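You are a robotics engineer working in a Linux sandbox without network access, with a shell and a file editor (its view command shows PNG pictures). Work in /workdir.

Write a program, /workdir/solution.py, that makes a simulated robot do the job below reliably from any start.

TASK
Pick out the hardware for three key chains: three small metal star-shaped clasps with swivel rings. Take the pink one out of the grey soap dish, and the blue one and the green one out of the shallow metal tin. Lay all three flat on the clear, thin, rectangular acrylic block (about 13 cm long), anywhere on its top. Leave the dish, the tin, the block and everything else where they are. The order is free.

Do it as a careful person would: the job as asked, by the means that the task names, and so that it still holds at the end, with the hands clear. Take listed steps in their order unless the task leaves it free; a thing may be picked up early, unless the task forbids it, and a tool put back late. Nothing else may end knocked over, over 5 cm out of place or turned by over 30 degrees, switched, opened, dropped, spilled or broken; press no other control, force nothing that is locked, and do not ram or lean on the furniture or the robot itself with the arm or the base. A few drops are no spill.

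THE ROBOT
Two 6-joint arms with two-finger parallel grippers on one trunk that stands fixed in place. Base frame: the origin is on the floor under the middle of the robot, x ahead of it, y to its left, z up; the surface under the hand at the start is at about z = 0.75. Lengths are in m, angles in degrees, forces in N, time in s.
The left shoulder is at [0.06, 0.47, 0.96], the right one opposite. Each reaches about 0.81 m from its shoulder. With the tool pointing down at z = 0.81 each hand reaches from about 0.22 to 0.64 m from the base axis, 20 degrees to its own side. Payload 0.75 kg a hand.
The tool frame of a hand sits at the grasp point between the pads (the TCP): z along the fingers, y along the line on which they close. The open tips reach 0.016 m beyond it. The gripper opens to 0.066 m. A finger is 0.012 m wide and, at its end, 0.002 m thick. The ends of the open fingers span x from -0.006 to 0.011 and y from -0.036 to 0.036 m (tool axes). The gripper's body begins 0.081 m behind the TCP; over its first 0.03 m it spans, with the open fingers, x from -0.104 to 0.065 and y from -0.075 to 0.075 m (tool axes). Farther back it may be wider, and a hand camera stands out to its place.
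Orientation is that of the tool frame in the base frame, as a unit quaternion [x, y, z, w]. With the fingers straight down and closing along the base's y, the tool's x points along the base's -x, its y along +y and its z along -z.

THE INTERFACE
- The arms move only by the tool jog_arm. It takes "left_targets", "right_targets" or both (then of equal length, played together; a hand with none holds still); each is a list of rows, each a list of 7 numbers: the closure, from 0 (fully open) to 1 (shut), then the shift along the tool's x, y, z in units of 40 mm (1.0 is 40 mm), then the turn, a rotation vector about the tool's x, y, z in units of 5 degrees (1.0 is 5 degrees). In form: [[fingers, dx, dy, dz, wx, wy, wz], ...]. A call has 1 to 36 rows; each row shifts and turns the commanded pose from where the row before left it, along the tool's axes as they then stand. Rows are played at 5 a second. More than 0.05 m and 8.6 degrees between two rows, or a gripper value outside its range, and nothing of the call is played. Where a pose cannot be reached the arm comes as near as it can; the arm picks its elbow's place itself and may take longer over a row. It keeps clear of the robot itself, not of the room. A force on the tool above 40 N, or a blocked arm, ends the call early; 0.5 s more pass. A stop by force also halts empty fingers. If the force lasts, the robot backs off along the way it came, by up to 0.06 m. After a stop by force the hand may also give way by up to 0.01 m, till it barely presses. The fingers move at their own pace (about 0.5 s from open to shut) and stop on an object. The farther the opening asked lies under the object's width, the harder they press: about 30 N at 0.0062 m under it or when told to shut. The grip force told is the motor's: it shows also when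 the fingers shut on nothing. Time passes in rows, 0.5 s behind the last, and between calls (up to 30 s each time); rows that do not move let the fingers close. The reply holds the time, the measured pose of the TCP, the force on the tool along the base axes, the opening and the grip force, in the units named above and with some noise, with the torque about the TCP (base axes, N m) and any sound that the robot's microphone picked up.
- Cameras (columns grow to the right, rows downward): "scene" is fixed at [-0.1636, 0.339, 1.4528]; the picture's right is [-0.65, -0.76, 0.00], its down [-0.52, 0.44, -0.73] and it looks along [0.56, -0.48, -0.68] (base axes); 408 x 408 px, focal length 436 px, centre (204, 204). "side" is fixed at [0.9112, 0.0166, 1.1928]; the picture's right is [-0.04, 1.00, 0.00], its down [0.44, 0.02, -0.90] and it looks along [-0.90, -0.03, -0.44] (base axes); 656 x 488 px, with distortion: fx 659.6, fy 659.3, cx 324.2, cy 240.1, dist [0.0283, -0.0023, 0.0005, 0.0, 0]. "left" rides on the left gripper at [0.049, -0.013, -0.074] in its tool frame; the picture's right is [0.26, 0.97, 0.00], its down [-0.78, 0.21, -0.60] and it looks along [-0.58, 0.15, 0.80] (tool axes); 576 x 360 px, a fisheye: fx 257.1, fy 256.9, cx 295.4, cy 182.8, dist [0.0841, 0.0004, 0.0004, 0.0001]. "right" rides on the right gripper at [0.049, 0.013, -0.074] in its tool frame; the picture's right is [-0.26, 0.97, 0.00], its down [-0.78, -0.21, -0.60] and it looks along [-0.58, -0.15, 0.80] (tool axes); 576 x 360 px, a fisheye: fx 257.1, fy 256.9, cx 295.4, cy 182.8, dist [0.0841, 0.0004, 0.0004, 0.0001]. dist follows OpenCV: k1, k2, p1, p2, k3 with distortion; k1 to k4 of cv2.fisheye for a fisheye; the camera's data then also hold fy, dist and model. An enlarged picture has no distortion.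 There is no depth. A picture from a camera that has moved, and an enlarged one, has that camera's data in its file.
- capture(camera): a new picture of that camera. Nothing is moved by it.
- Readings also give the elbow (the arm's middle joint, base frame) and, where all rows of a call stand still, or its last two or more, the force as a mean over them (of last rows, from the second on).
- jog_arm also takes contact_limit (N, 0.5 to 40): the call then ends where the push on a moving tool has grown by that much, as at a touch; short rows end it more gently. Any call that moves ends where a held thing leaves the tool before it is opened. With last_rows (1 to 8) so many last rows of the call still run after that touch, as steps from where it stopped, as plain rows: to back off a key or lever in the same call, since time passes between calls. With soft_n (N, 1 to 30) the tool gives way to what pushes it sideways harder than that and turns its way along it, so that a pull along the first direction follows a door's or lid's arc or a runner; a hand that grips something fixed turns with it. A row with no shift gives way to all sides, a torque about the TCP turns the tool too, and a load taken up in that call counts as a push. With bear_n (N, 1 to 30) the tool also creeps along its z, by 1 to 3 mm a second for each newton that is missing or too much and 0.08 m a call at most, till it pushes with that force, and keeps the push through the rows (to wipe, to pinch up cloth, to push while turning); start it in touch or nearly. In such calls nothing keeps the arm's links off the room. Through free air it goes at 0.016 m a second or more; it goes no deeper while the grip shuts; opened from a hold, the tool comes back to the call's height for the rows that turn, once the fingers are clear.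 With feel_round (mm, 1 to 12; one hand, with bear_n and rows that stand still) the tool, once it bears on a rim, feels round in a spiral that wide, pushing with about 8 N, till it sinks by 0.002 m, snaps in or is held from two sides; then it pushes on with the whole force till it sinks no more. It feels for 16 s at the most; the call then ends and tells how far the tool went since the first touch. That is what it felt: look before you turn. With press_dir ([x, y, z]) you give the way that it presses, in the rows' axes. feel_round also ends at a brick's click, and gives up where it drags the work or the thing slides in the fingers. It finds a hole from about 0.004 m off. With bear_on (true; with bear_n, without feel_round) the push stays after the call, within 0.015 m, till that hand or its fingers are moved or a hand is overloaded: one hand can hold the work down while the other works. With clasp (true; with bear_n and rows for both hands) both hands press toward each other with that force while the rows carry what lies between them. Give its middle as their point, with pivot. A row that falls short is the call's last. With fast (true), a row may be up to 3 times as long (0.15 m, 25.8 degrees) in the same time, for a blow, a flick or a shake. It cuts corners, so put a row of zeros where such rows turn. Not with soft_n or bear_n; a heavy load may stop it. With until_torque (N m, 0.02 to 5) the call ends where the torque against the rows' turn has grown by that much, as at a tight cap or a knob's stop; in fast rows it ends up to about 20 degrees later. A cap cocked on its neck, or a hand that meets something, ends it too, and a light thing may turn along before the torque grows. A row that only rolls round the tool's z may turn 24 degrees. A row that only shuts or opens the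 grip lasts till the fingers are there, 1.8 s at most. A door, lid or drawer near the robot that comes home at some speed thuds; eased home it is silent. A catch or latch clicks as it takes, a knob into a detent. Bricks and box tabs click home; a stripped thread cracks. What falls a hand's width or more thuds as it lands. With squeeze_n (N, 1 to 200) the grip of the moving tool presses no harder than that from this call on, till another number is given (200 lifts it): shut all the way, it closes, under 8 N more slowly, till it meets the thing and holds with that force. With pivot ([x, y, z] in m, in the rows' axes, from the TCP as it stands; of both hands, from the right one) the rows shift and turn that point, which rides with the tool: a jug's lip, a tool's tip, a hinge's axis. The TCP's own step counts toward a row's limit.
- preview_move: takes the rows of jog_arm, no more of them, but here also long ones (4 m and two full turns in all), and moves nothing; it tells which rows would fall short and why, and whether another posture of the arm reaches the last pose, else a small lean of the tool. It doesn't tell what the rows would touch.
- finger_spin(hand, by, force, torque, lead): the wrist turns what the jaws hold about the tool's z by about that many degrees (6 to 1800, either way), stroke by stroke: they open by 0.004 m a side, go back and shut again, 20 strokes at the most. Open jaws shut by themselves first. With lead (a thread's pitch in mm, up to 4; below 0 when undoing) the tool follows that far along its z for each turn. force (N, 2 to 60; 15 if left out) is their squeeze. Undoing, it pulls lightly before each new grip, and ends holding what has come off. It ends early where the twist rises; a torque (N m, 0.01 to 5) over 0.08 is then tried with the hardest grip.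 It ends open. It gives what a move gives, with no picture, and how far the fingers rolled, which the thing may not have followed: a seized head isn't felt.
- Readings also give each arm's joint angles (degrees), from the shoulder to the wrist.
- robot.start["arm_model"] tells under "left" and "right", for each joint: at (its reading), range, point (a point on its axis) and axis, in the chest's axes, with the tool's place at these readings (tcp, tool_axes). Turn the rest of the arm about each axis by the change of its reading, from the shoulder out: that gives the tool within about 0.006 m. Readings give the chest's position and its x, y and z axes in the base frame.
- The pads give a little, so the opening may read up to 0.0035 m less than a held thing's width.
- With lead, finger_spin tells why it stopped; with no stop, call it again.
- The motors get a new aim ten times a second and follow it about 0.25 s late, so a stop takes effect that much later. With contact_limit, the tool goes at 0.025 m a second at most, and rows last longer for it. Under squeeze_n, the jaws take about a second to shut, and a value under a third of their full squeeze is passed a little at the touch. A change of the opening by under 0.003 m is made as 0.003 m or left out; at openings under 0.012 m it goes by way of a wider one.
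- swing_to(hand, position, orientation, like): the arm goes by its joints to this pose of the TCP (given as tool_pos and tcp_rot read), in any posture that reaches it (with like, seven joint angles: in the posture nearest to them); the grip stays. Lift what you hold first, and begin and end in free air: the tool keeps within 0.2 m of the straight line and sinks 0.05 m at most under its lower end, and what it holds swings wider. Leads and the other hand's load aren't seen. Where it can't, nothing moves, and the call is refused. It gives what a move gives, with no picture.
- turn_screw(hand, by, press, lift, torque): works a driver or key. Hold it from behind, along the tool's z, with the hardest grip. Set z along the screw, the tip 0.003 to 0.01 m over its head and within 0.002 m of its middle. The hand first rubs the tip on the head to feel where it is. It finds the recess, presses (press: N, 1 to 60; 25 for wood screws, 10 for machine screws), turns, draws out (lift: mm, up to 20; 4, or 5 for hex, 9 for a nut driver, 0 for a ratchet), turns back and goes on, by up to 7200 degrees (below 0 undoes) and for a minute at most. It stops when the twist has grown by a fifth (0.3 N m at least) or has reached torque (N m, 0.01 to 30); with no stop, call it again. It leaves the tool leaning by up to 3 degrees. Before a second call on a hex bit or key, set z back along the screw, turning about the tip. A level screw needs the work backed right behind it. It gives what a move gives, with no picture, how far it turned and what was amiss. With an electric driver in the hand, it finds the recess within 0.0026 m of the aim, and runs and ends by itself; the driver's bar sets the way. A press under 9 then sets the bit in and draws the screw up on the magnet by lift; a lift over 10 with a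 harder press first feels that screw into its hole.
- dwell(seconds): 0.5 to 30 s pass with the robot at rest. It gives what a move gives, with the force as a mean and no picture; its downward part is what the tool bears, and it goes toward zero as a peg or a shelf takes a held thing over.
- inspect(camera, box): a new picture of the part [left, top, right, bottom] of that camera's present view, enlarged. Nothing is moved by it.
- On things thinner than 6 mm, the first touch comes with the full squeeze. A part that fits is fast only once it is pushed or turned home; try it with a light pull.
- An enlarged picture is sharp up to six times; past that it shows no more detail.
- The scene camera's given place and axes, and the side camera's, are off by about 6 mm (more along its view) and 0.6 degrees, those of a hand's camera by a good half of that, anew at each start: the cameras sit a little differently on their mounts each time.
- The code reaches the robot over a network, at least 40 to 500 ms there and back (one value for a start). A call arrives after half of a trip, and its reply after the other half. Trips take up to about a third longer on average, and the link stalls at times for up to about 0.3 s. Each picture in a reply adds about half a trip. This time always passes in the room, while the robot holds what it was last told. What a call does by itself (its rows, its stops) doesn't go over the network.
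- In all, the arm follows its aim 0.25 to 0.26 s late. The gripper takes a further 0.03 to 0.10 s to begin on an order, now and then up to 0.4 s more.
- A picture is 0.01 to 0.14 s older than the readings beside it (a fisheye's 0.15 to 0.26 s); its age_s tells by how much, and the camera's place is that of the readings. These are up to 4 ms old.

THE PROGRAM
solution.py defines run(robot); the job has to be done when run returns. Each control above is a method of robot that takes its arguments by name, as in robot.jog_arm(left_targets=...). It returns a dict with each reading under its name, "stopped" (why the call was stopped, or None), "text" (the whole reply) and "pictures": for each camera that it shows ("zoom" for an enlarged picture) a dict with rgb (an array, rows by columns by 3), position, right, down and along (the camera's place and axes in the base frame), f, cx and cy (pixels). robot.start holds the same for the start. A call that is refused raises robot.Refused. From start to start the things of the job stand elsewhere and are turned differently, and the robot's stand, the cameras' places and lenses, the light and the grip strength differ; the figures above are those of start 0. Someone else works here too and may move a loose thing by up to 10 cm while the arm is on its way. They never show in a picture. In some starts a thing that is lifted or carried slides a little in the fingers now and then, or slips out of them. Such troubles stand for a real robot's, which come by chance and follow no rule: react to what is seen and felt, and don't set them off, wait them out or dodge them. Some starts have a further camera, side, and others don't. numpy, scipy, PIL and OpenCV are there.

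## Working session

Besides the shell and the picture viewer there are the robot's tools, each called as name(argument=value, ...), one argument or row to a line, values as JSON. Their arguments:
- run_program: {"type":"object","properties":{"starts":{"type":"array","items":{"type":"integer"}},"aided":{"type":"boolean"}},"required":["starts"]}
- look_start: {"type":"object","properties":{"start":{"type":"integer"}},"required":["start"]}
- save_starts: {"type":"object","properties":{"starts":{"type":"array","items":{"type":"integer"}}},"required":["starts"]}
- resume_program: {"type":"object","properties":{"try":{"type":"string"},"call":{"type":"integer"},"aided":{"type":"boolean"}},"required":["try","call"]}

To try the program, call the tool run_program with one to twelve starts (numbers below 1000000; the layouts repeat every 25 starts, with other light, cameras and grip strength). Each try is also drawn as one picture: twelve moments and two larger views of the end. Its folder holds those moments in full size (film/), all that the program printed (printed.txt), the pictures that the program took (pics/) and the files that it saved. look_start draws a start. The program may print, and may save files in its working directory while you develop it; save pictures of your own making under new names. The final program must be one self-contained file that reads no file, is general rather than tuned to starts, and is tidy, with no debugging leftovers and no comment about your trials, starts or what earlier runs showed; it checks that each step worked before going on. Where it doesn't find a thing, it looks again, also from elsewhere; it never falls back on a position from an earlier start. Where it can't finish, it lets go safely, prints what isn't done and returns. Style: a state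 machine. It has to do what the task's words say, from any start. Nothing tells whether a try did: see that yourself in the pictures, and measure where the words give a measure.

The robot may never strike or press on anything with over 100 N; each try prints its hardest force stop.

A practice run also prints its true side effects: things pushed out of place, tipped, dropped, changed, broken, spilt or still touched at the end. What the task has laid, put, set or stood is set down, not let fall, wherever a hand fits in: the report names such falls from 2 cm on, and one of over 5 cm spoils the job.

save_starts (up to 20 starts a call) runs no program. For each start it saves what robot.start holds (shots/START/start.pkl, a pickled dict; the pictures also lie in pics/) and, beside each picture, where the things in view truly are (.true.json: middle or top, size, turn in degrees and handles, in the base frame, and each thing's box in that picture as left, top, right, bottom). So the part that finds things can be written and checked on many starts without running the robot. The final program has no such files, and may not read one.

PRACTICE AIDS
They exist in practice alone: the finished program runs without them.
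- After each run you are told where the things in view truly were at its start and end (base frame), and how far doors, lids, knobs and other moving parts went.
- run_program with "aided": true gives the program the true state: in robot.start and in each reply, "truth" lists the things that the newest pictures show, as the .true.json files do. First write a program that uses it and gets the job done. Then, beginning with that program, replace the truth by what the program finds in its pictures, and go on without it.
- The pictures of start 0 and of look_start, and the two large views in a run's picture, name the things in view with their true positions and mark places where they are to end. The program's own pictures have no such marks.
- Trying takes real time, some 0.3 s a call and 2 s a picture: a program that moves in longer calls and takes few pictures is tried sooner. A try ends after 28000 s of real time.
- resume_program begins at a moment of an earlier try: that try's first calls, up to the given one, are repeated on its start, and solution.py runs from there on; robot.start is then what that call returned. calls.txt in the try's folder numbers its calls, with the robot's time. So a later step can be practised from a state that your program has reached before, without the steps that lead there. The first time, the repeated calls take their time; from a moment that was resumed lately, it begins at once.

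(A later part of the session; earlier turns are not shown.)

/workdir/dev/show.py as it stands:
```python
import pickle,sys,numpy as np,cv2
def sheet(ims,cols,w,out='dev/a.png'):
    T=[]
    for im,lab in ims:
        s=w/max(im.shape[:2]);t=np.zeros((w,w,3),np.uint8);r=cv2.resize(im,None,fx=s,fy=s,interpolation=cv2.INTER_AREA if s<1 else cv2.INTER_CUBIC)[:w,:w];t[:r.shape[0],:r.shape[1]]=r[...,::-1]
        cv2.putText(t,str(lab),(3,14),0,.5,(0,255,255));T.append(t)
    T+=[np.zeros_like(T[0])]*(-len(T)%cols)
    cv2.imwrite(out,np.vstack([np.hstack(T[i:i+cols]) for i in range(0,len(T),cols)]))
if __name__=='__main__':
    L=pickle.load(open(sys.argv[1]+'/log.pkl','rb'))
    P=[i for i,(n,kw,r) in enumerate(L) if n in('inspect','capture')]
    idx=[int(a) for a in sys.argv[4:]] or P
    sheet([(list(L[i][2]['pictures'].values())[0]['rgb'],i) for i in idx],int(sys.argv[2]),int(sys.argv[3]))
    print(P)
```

run_program(
  starts=[312,313,314,315,316,317],
)

```text
start 312: the program ran to its end; ended at 302 s after 218 calls; force stops 0; side effects: none; picture: runs/035_start312/film.png
truly, at the start (base frame, m): star key clasp middle [0.338, -0.169, 0.761], turned -95.0 degrees; acrylic block top [0.315, 0.036, 0.759], turned -67.0 degrees; star key clasp middle [0.371, 0.196, 0.756], turned -90.0 degrees; star key clasp middle [0.37, 0.246, 0.756], turned -90.0 degrees; pink clasp gate middle [0.33, -0.176, 0.762], turned to -0.0 degrees (shut 0.0, open 28.0); paper cup middle [0.552, 0.218, 0.806], turned -90.0 degrees; bottle cap middle [0.562, 0.146, 0.841], turned -43.0 degrees; soap dish middle [0.34, -0.17, 0.762], turned 0.0 degrees; green swivel ring middle [0.383, 0.223, 0.756], turned to 0.0 degrees (shut 0.0, open 360.0); acrylic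 block middle [0.315, 0.036, 0.754], turned -67.0 degrees; green clasp gate middle [0.363, 0.237, 0.756], turned to -0.0 degrees (shut 0.0, open 28.0); blue swivel ring middle [0.377, 0.208, 0.756], turned to -0.0 degrees (shut 0.0, open 360.0); clay cat charm middle [0.41, -0.09, 0.757], turned -90.0 degrees; small baking tin middle [0.37, 0.22, 0.757], turned -90.0 degrees; bear key charm middle [0.396, -0.017, 0.754], turned -90.0 degrees; yellow swivel ring middle [0.405, -0.067, 0.752], turned to -0.0 degrees (shut -100.0, open 100.0)
truly, at the end (base frame, m): star key clasp middle [0.324, -0.006, 0.761], turned 39.0 degrees; acrylic block top [0.315, 0.037, 0.759], turned -66.0 degrees; star key clasp middle [0.312, 0.032, 0.761], turned -122.0 degrees; star key clasp middle [0.305, 0.074, 0.761], turned -138.0 degrees; unpainted bear middle [0.321, 0.46, 0.754], turned -75.0 degrees; unpainted heart middle [0.384, 0.5, 0.754], turned -80.0 degrees; unpainted bear middle [0.301, 0.53, 0.754], turned -110.0 degrees; small baking tin middle [0.374, 0.22, 0.757], turned -90.0 degrees; soap dish middle [0.339, -0.166, 0.762], turned 0.0 degrees; unpainted heart middle [0.399, 0.565, 0.754], turned -125.0 degrees; kitchen scale middle [0.375, -0.62, 0.759], turned -90.0 degrees; silicone clay shaper middle [0.51, 0.505, 0.753], turned 7.0 degrees; varnish brush middle [0.54, 0.46, 0.754], turned -10.0 degrees; ink pad lid middle [0.568, -0.34, 0.763], turned to -0.0 degrees (shut 0.0, open 170.0); ink pad middle [0.57, -0.34, 0.755], turned -82.0 degrees; acrylic clay roller middle [0.36, 0.643, 0.762], turned -87.0 degrees
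truly, parts that move: pink clasp gate turns from 0 (shut) to 28 (open) degrees: -0 at the start, -0 to -0 on the way, -0 at the end; green swivel ring turns from 0 (shut) to 360 (open) degrees: 0 at the start, 0 to 0.1 on the way, 0.1 at the end; green clasp gate turns from 0 (shut) to 28 (open) degrees: -0 at the start, -0 to -0 on the way, -0 at the end; blue swivel ring turns from 0 (shut) to 360 (open) degrees: -0 at the start, -0 to -0 on the way, 0 at the end; yellow swivel ring turns from -100 (shut) to 100 (open) degrees: -0 at the start, -0 to -0 on the way, -0 at the end; pink swivel ring turns from 0 (shut) to 360 (open) degrees: 2.8 at the start, 2.8 to 2.8 on the way, 2.8 at the end; blue clasp gate turns from 0 (shut) to 28 (open) degrees: -0 at the start, -0 to 3.1 on the way, -0 at the end; pliers handle turns from 0 (shut) to 34 (open) degrees: -0 at the start, -0 to -0 on the way, -0 at the end
All three clasps lie on the block.

start 313: the program ran to its end; ended at 373 s after 263 calls; force stops 0; side effects: none; picture: runs/035_start313/film.png
truly, at the start (base frame, m): star key clasp middle [0.338, -0.219, 0.761], turned -95.0 degrees; acrylic block top [0.292, -0.104, 0.759], turned -142.0 degrees; star key clasp middle [0.371, 0.146, 0.756], turned -90.0 degrees; star key clasp middle [0.37, 0.196, 0.756], turned -90.0 degrees; thick paintbrush middle [0.481, -0.033, 0.845], turned 124.0 degrees; medium paintbrush middle [0.487, -0.017, 0.832], turned 127.0 degrees; thin paintbrush middle [0.485, -0.006, 0.826], turned 154.0 degrees; acrylic block middle [0.292, -0.104, 0.754], turned -142.0 degrees; blue swivel ring middle [0.377, 0.158, 0.756], turned to -0.0 degrees (shut 0.0, open 360.0); green clasp gate middle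 [0.363, 0.187, 0.756], turned to -0.0 degrees (shut 0.0, open 28.0); clay cat charm middle [0.41, -0.14, 0.757], turned -90.0 degrees; small baking tin middle [0.37, 0.17, 0.757], turned -90.0 degrees; green swivel ring middle [0.383, 0.173, 0.756], turned to 0.0 degrees (shut 0.0, open 360.0); paper rinse cup middle [0.469, -0.008, 0.806], turned -90.0 degrees; yellow swivel ring middle [0.405, -0.117, 0.752], turned to -0.0 degrees (shut -100.0, open 100.0); bear key charm middle [0.396, -0.067, 0.754], turned -90.0 degrees
truly, at the end (base frame, m): star key clasp middle [0.263, -0.126, 0.761], turned -14.0 degrees; acrylic block top [0.295, -0.098, 0.759], turned -142.0 degrees; star key clasp middle [0.291, -0.093, 0.761], turned 168.0 degrees; star key clasp middle [0.326, -0.066, 0.761], turned -123.0 degrees; unpainted bear middle [0.321, 0.41, 0.754], turned -75.0 degrees; unpainted bear middle [0.301, 0.48, 0.754], turned -110.0 degrees; unpainted heart middle [0.384, 0.45, 0.754], turned -80.0 degrees; soap dish middle [0.342, -0.215, 0.762], turned 0.0 degrees; unpainted heart middle [0.399, 0.516, 0.754], turned -125.0 degrees; acrylic clay roller middle [0.36, 0.593, 0.762], turned -87.0 degrees; silicone clay shaper middle [0.51, 0.455, 0.753], turned 7.0 degrees; small baking tin middle [0.375, 0.16, 0.757], turned -90.0 degrees; pink clasp gate middle [0.269, -0.135, 0.761], turned to -0.0 degrees (shut 0.0, open 28.0); varnish brush middle [0.54, 0.41, 0.754], turned -10.0 degrees; pink swivel ring middle [0.288, -0.119, 0.761], turned to 2.9 degrees (shut 0.0, open 360.0); clay cat charm middle [0.41, -0.14, 0.757], turned -90.0 degrees
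truly, parts that move: blue swivel ring turns from 0 (shut) to 360 (open) degrees: -0 at the start, -0 to 0.5 on the way, 0.5 at the end; green clasp gate turns from 0 (shut) to 28 (open) degrees: -0 at the start, -0 to -0 on the way, -0 at the end; green swivel ring turns from 0 (shut) to 360 (open) degrees: 0 at the start, 0 to 0 on the way, 0 at the end; yellow swivel ring turns from -100 (shut) to 100 (open) degrees: -0 at the start, -0 to -0 on the way, -0 at the end; pink swivel ring turns from 0 (shut) to 360 (open) degrees: 2.8 at the start, 2.8 to 2.9 on the way, 2.9 at the end; pink clasp gate turns from 0 (shut) to 28 (open) degrees: -0 at the start, -0 to -0 on the way, -0 at the end; blue clasp gate turns from 0 (shut) to 28 (open) degrees: -0 at the start, -0 to 3 on the way, -0 at the end; pliers handle turns from 0 (shut) to 34 (open) degrees: -0 at the start, -0 to -0 on the way, -0 at the end
search, blue clasp: the clasp is not where it was
All three clasps lie on the block.

start 314: the program ran to its end; ended at 270 s after 220 calls; force stops 0; side effects: none; picture: runs/035_start314/film.png
truly, at the start (base frame, m): star key clasp middle [0.338, -0.219, 0.761], turned -95.0 degrees; acrylic block top [0.298, -0.039, 0.759], turned 81.0 degrees; star key clasp middle [0.371, 0.146, 0.756], turned -90.0 degrees; star key clasp middle [0.37, 0.196, 0.756], turned -90.0 degrees; blue swivel ring middle [0.377, 0.158, 0.756], turned to -0.0 degrees (shut 0.0, open 360.0); green swivel ring middle [0.383, 0.173, 0.756], turned to 0.0 degrees (shut 0.0, open 360.0); bottle cap middle [0.562, 0.096, 0.841], turned -43.0 degrees; green clasp gate middle [0.363, 0.187, 0.756], turned to -0.0 degrees (shut 0.0, open 28.0); small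 baking tin middle [0.37, 0.17, 0.757], turned -90.0 degrees; thin paintbrush middle [0.485, -0.006, 0.826], turned 154.0 degrees; medium paintbrush middle [0.487, -0.017, 0.832], turned 127.0 degrees; paper cup middle [0.552, 0.168, 0.806], turned -90.0 degrees; thick paintbrush middle [0.481, -0.033, 0.845], turned 124.0 degrees; paper rinse cup middle [0.469, -0.008, 0.806], turned -90.0 degrees; crumpled tissue middle [0.493, 0.061, 0.757]; paint bottle middle [0.562, 0.096, 0.796], turned -43.0 degrees
truly, at the end (base frame, m): star key clasp middle [0.289, -0.07, 0.761], turned -78.0 degrees; acrylic block top [0.301, -0.037, 0.759], turned 81.0 degrees; star key clasp middle [0.297, -0.037, 0.761], turned -151.0 degrees; star key clasp middle [0.305, 0.008, 0.761], turned -86.0 degrees; unpainted bear middle [0.321, 0.41, 0.754], turned -75.0 degrees; unpainted bear middle [0.301, 0.48, 0.754], turned -110.0 degrees; unpainted heart middle [0.384, 0.45, 0.754], turned -80.0 degrees; soap dish middle [0.338, -0.219, 0.762], turned 0.0 degrees; unpainted heart middle [0.399, 0.516, 0.754], turned -125.0 degrees; acrylic clay roller middle [0.36, 0.593, 0.762], turned -87.0 degrees; silicone clay shaper middle [0.51, 0.455, 0.753], turned 7.0 degrees; small baking tin middle [0.38, 0.165, 0.757], turned -90.0 degrees; varnish brush middle [0.54, 0.41, 0.754], turned -10.0 degrees; clay cat charm middle [0.41, -0.14, 0.757], turned -90.0 degrees; ink pad lid middle [0.568, -0.39, 0.763], turned to -0.0 degrees (shut 0.0, open 170.0); ink pad middle [0.57, -0.39, 0.755], turned -82.0 degrees
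truly, parts that move: blue swivel ring turns from 0 (shut) to 360 (open) degrees: -0 at the start, -0.2 to -0 on the way, -0.2 at the end; green swivel ring turns from 0 (shut) to 360 (open) degrees: 0 at the start, 0 to 0 on the way, -0 at the end; green clasp gate turns from 0 (shut) to 28 (open) degrees: -0 at the start, -0 to -0 on the way, -0 at the end; pink clasp gate turns from 0 (shut) to 28 (open) degrees: -0 at the start, -0 to -0 on the way, -0 at the end; yellow swivel ring turns from -100 (shut) to 100 (open) degrees: -0 at the start, -0 to -0 on the way, -0 at the end; pink swivel ring turns from 0 (shut) to 360 (open) degrees: 2.8 at the start, 2.8 to 2.8 on the way, 2.8 at the end; blue clasp gate turns from 0 (shut) to 28 (open) degrees: -0 at the start, -0 to 2.6 on the way, -0 at the end; pliers handle turns from 0 (shut) to 34 (open) degrees: -0 at the start, -0 to -0 on the way, -0 at the end
All three clasps lie on the block.

start 315: the program ran to its end; ended at 320 s after 235 calls; force stops 0; side effects: none; picture: runs/035_start315/film.png
truly, at the start (base frame, m): star key clasp middle [0.388, -0.269, 0.761], turned -95.0 degrees; acrylic block top [0.357, -0.025, 0.759], turned 2.0 degrees; star key clasp middle [0.421, 0.096, 0.756], turned -90.0 degrees; star key clasp middle [0.42, 0.146, 0.756], turned -90.0 degrees; green swivel ring middle [0.433, 0.123, 0.756], turned to 0.0 degrees (shut 0.0, open 360.0); small baking tin middle [0.42, 0.12, 0.757], turned -90.0 degrees; blue swivel ring middle [0.427, 0.108, 0.756], turned to -0.0 degrees (shut 0.0, open 360.0); paper cup middle [0.602, 0.118, 0.806], turned -90.0 degrees; unpainted bear middle [0.371, 0.36, 0.754], turned -75.0 degrees; bottle cap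 middle [0.612, 0.046, 0.841], turned -43.0 degrees; thick paintbrush middle [0.531, -0.083, 0.845], turned 124.0 degrees; acrylic block middle [0.357, -0.025, 0.754], turned 2.0 degrees; soap dish middle [0.39, -0.27, 0.762], turned 0.0 degrees; thin paintbrush middle [0.535, -0.056, 0.826], turned 154.0 degrees; medium paintbrush middle [0.537, -0.067, 0.832], turned 127.0 degrees; crumpled tissue middle [0.543, 0.011, 0.757]
truly, at the end (base frame, m): star key clasp middle [0.395, -0.017, 0.761], turned -147.0 degrees; acrylic block top [0.355, -0.025, 0.759], turned 3.0 degrees; star key clasp middle [0.361, -0.03, 0.761], turned -49.0 degrees; star key clasp middle [0.329, -0.023, 0.761], turned -174.0 degrees; unpainted bear middle [0.351, 0.43, 0.754], turned -110.0 degrees; unpainted bear middle [0.371, 0.36, 0.754], turned -75.0 degrees; soap dish middle [0.391, -0.268, 0.762], turned 0.0 degrees; unpainted heart middle [0.434, 0.4, 0.754], turned -80.0 degrees; unpainted heart middle [0.449, 0.466, 0.754], turned -125.0 degrees; acrylic clay roller middle [0.41, 0.543, 0.762], turned -87.0 degrees; clay cat charm middle [0.46, -0.19, 0.757], turned -90.0 degrees; yellow swivel ring middle [0.455, -0.167, 0.752], turned to -0.0 degrees (shut -100.0, open 100.0); small baking tin middle [0.416, 0.122, 0.757], turned -90.0 degrees; soft clay lump middle [0.405, 0.66, 0.767]; varnish brush middle [0.59, 0.36, 0.754], turned -10.0 degrees; bear key charm middle [0.446, -0.117, 0.754], turned -90.0 degrees
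truly, parts that move: green swivel ring turns from 0 (shut) to 360 (open) degrees: 0 at the start, 0 to 0 on the way, 0 at the end; blue swivel ring turns from 0 (shut) to 360 (open) degrees: -0 at the start, -0 to 0.3 on the way, 0.3 at the end; yellow swivel ring turns from -100 (shut) to 100 (open) degrees: -0 at the start, -0 to -0 on the way, -0 at the end; pink swivel ring turns from 0 (shut) to 360 (open) degrees: 2.8 at the start, 2.8 to 3.2 on the way, 3.2 at the end; pink clasp gate turns from 0 (shut) to 28 (open) degrees: -0 at the start, -0 to -0 on the way, -0 at the end; charm clasp turns from 0 (shut) to 360 (open) degrees: 0 at the start, 0 to 0 on the way, 0 at the end; green clasp gate turns from 0 (shut) to 28 (open) degrees: -0 at the start, -0 to -0 on the way, -0 at the end; blue clasp gate turns from 0 (shut) to 28 (open) degrees: -0 at the start, -0 to 3.1 on the way, -0 at the end
search, blue clasp: the clasp is not where it was
All three clasps lie on the block.

start 316: the program ran to its end; ended at 270 s after 215 calls; force stops 0; side effects: none; picture: runs/035_start316/film.png
truly, at the start (base frame, m): star key clasp middle [0.338, -0.219, 0.761], turned -95.0 degrees; acrylic block top [0.276, -0.066, 0.759], turned -97.0 degrees; star key clasp middle [0.371, 0.146, 0.756], turned -90.0 degrees; star key clasp middle [0.37, 0.196, 0.756], turned -90.0 degrees; thick paintbrush middle [0.481, -0.033, 0.845], turned 124.0 degrees; clay cat charm middle [0.41, -0.14, 0.757], turned -90.0 degrees; green swivel ring middle [0.383, 0.173, 0.756], turned to 0.0 degrees (shut 0.0, open 360.0); blue swivel ring middle [0.377, 0.158, 0.756], turned to -0.0 degrees (shut 0.0, open 360.0); blue clasp gate middle [0.365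, 0.151, 0.756], turned to -0.0 degrees (shut 0.0, open 28.0); green clasp gate middle [0.363, 0.187, 0.756], turned to -0.0 degrees (shut 0.0, open 28.0); small baking tin middle [0.37, 0.17, 0.757], turned -90.0 degrees; pink clasp gate middle [0.33, -0.226, 0.762], turned to -0.0 degrees (shut 0.0, open 28.0); yellow swivel ring middle [0.405, -0.117, 0.752], turned to -0.0 degrees (shut -100.0, open 100.0); soap dish middle [0.34, -0.22, 0.762], turned 0.0 degrees; pink swivel ring middle [0.348, -0.242, 0.761], turned to 2.8 degrees (shut 0.0, open 360.0); medium paintbrush middle [0.487, -0.018, 0.832], turned 127.0 degrees
truly, at the end (base frame, m): star key clasp middle [0.268, -0.093, 0.761], turned -85.0 degrees; acrylic block top [0.279, -0.065, 0.759], turned -97.0 degrees; star key clasp middle [0.273, -0.061, 0.761], turned -150.0 degrees; star key clasp middle [0.28, -0.019, 0.761], turned -83.0 degrees; unpainted bear middle [0.321, 0.41, 0.754], turned -75.0 degrees; unpainted bear middle [0.301, 0.48, 0.754], turned -110.0 degrees; unpainted heart middle [0.384, 0.45, 0.754], turned -80.0 degrees; soap dish middle [0.339, -0.218, 0.762], turned 0.0 degrees; unpainted heart middle [0.399, 0.515, 0.754], turned -125.0 degrees; acrylic clay roller middle [0.36, 0.593, 0.762], turned -87.0 degrees; silicone clay shaper middle [0.51, 0.455, 0.753], turned 7.0 degrees; small baking tin middle [0.375, 0.165, 0.757], turned -90.0 degrees; varnish brush middle [0.54, 0.41, 0.754], turned -10.0 degrees; clay cat charm middle [0.41, -0.14, 0.757], turned -90.0 degrees; pink swivel ring middle [0.282, -0.114, 0.761], turned to 2.8 degrees (shut 0.0, open 360.0); ink pad lid middle [0.568, -0.39, 0.763], turned to -0.0 degrees (shut 0.0, open 170.0)
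truly, parts that move: green swivel ring turns from 0 (shut) to 360 (open) degrees: 0 at the start, 0 to 0 on the way, -0 at the end; blue swivel ring turns from 0 (shut) to 360 (open) degrees: -0 at the start, -0 to -0 on the way, 0 at the end; blue clasp gate turns from 0 (shut) to 28 (open) degrees: -0 at the start, -0 to 3 on the way, -0 at the end; green clasp gate turns from 0 (shut) to 28 (open) degrees: -0 at the start, -0 to -0 on the way, -0 at the end; pink clasp gate turns from 0 (shut) to 28 (open) degrees: -0 at the start, -0 to -0 on the way, -0 at the end; yellow swivel ring turns from -100 (shut) to 100 (open) degrees: -0 at the start, -0 to -0 on the way, -0 at the end; pink swivel ring turns from 0 (shut) to 360 (open) degrees: 2.8 at the start, 2.8 to 2.8 on the way, 2.8 at the end; case snap tab turns from 0 (shut) to 25 (open) degrees: -0 at the start, -0 to -0 on the way, -0 at the end
All three clasps lie on the block.

start 317: the program ran to its end; ended at 334 s after 264 calls; force stops 0; side effects: none; picture: runs/035_start317/film.png
truly, at the start (base frame, m): star key clasp middle [0.338, -0.219, 0.761], turned -95.0 degrees; acrylic block top [0.3, 0.012, 0.759], turned -137.0 degrees; star key clasp middle [0.371, 0.146, 0.756], turned -90.0 degrees; star key clasp middle [0.37, 0.196, 0.756], turned -90.0 degrees; thick paintbrush middle [0.481, -0.033, 0.845], turned 124.0 degrees; medium paintbrush middle [0.487, -0.017, 0.832], turned 127.0 degrees; clay cat charm middle [0.41, -0.14, 0.757], turned -90.0 degrees; bear key charm middle [0.396, -0.067, 0.754], turned -90.0 degrees; thin paintbrush middle [0.485, -0.006, 0.826], turned 154.0 degrees; yellow swivel ring middle [0.405, -0.117, 0.752], turned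 to -0.0 degrees (shut -100.0, open 100.0); paper rinse cup middle [0.469, -0.008, 0.806], turned -90.0 degrees; yellow clasp gate middle [0.418, -0.14, 0.752], turned to -0.0 degrees (shut 0.0, open 28.0); pink clasp gate middle [0.331, -0.226, 0.762], turned to -0.0 degrees (shut 0.0, open 28.0); soap dish middle [0.34, -0.22, 0.762], turned 0.0 degrees; case snap tab middle [0.52, -0.052, 0.817], turned to -0.0 degrees (shut 0.0, open 25.0); pink swivel ring middle [0.348, -0.242, 0.761], turned to 2.8 degrees (shut 0.0, open 360.0)
truly, at the end (base frame, m): star key clasp middle [0.271, -0.015, 0.761], turned -8.0 degrees; acrylic block top [0.3, 0.013, 0.759], turned -137.0 degrees; star key clasp middle [0.3, 0.018, 0.761], turned 168.0 degrees; star key clasp middle [0.331, 0.046, 0.761], turned -119.0 degrees; unpainted bear middle [0.321, 0.41, 0.754], turned -75.0 degrees; unpainted bear middle [0.301, 0.48, 0.754], turned -110.0 degrees; unpainted heart middle [0.384, 0.45, 0.754], turned -80.0 degrees; soap dish middle [0.339, -0.219, 0.762], turned 0.0 degrees; unpainted heart middle [0.399, 0.516, 0.754], turned -125.0 degrees; acrylic clay roller middle [0.36, 0.593, 0.762], turned -87.0 degrees; small baking tin middle [0.365, 0.171, 0.757], turned -90.0 degrees; varnish brush middle [0.54, 0.41, 0.754], turned -10.0 degrees; clay cat charm middle [0.41, -0.14, 0.757], turned -90.0 degrees; ink pad lid middle [0.568, -0.39, 0.763], turned to -0.0 degrees (shut 0.0, open 170.0); yellow clasp gate middle [0.418, -0.14, 0.752], turned to -0.0 degrees (shut 0.0, open 28.0); ink pad middle [0.57, -0.39, 0.755], turned -82.0 degrees
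truly, parts that move: yellow swivel ring turns from -100 (shut) to 100 (open) degrees: -0 at the start, -0 to -0 on the way, -0 at the end; yellow clasp gate turns from 0 (shut) to 28 (open) degrees: -0 at the start, -0 to -0 on the way, -0 at the end; pink clasp gate turns from 0 (shut) to 28 (open) degrees: -0 at the start, -0 to -0 on the way, -0 at the end; case snap tab turns from 0 (shut) to 25 (open) degrees: -0 at the start, -0 to -0 on the way, -0 at the end; pink swivel ring turns from 0 (shut) to 360 (open) degrees: 2.8 at the start, 2.8 to 2.8 on the way, 2.8 at the end; green clasp gate turns from 0 (shut) to 28 (open) degrees: -0 at the start, -0 to -0 on the way, -0 at the end; green swivel ring turns from 0 (shut) to 360 (open) degrees: 0 at the start, 0 to 0 on the way, 0 at the end; blue clasp gate turns from 0 (shut) to 28 (open) degrees: -0 at the start, -0 to 2.9 on the way, -0 at the end
All three clasps lie on the block.
```

View /workdir/runs/035_start313/film.png

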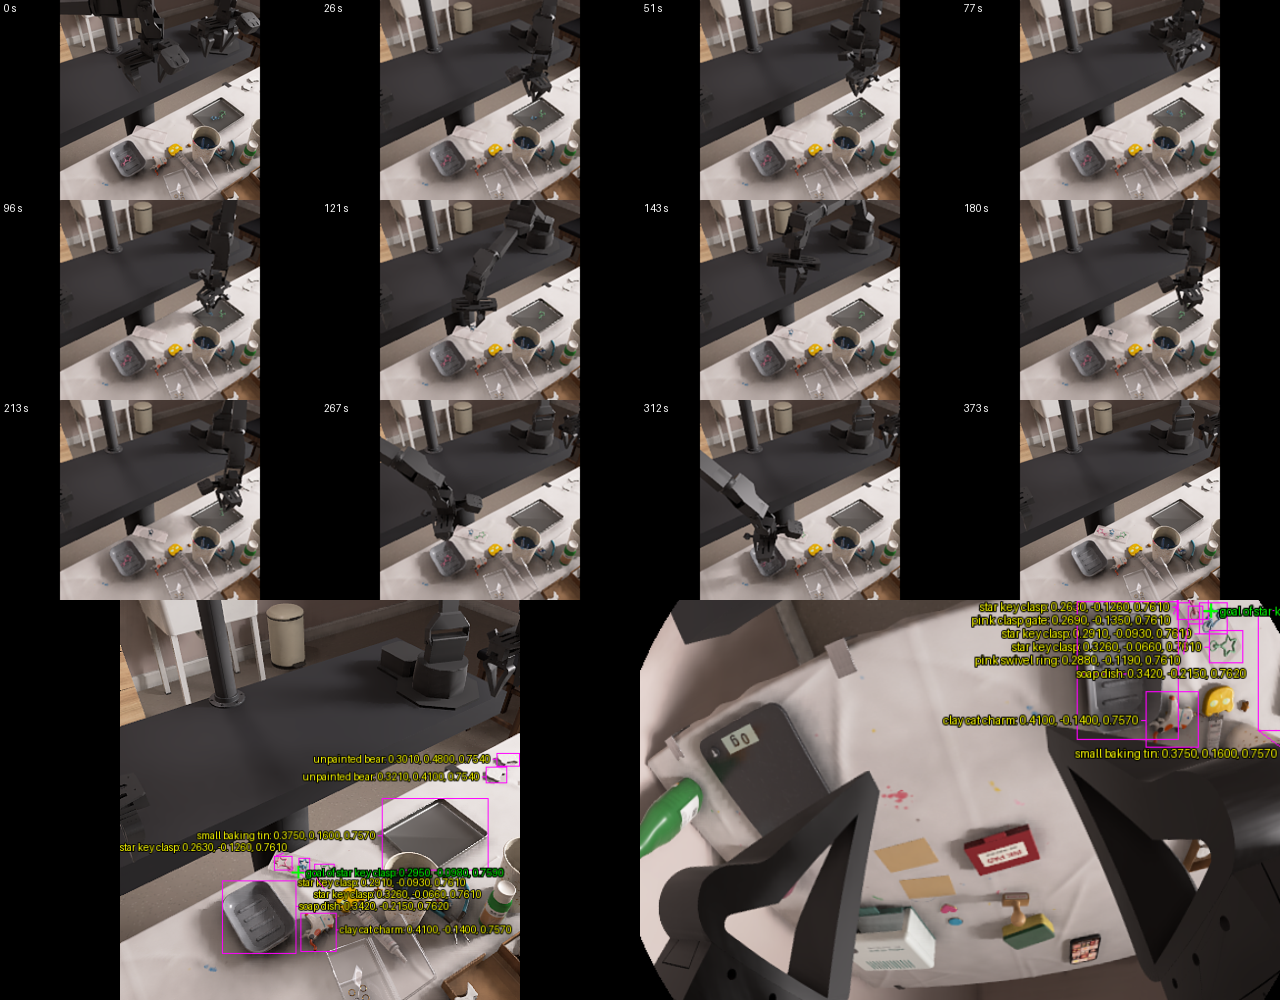

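```bash
cd /workdir; ls runs/035_start313 runs/035_start313/film; cat runs/035_start313/printed.txt; head -30 runs/035_start313/calls.txt | cut -c1-200
```

```text
runs/035_start313:
calls.txt
film
film.png
pics
printed.txt
solution.py

runs/035_start313/film:
00_0s.png
01_26s.png
02_51s.png
03_77s.png
04_96s.png
05_121s.png
06_143s.png
07_180s.png
08_213s.png
09_267s.png
10_312s.png
11_373s.png
search, blue clasp: the clasp is not where it was
All three clasps lie on the block.
1 3.1 s jog_arm
2 6.4 s jog_arm
3 7.7 s jog_arm
4 8.0 s inspect
5 8.4 s inspect
6 10.2 s jog_arm
7 10.4 s inspect
8 13.6 s jog_arm
9 13.8 s inspect
10 18.0 s jog_arm
11 20.2 s jog_arm
12 20.4 s inspect
13 22.9 s jog_arm
14 23.1 s inspect
15 25.5 s jog_arm
16 25.8 s inspect
17 28.0 s jog_arm
18 28.2 s inspect
19 30.2 s jog_arm
20 30.5 s inspect
21 33.5 s jog_arm
22 37.5 s jog_arm
23 37.7 s inspect
24 38.1 s inspect
25 44.0 s jog_arm
26 46.1 s jog_arm
27 46.4 s inspect
28 48.7 s jog_arm
29 48.9 s inspect
30 51.2 s jog_arm
```

```bash
cd /workdir; ls runs/035_start313/pics | head -40; cat dev/ps.py
```

```text
000_left.json
000_left.png
000_right.json
000_right.png
000_scene.json
000_scene.png
000_side.json
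000_side.png
005_zoom.json
005_zoom.png
006_zoom.json
006_zoom.png
008_zoom.json
008_zoom.png
011_zoom.json
011_zoom.png
015_zoom.json
015_zoom.png
017_zoom.json
017_zoom.png
020_zoom.json
020_zoom.png
022_zoom.json
022_zoom.png
024_zoom.json
024_zoom.png
028_zoom.json
028_zoom.png
029_zoom.json
029_zoom.png
033_zoom.json
033_zoom.png
035_zoom.json
035_zoom.png
038_zoom.json
038_zoom.png
040_zoom.json
040_zoom.png
042_zoom.json
042_zoom.png
import sys,cv2,numpy as np
sys.path.insert(0,'dev')
from show import sheet
d=sys.argv[1]
sheet([(cv2.imread(f'{d}/pics/{int(i):03d}_zoom.png')[...,::-1],i) for i in sys.argv[4:]],int(sys.argv[2]),int(sys.argv[3]))
```

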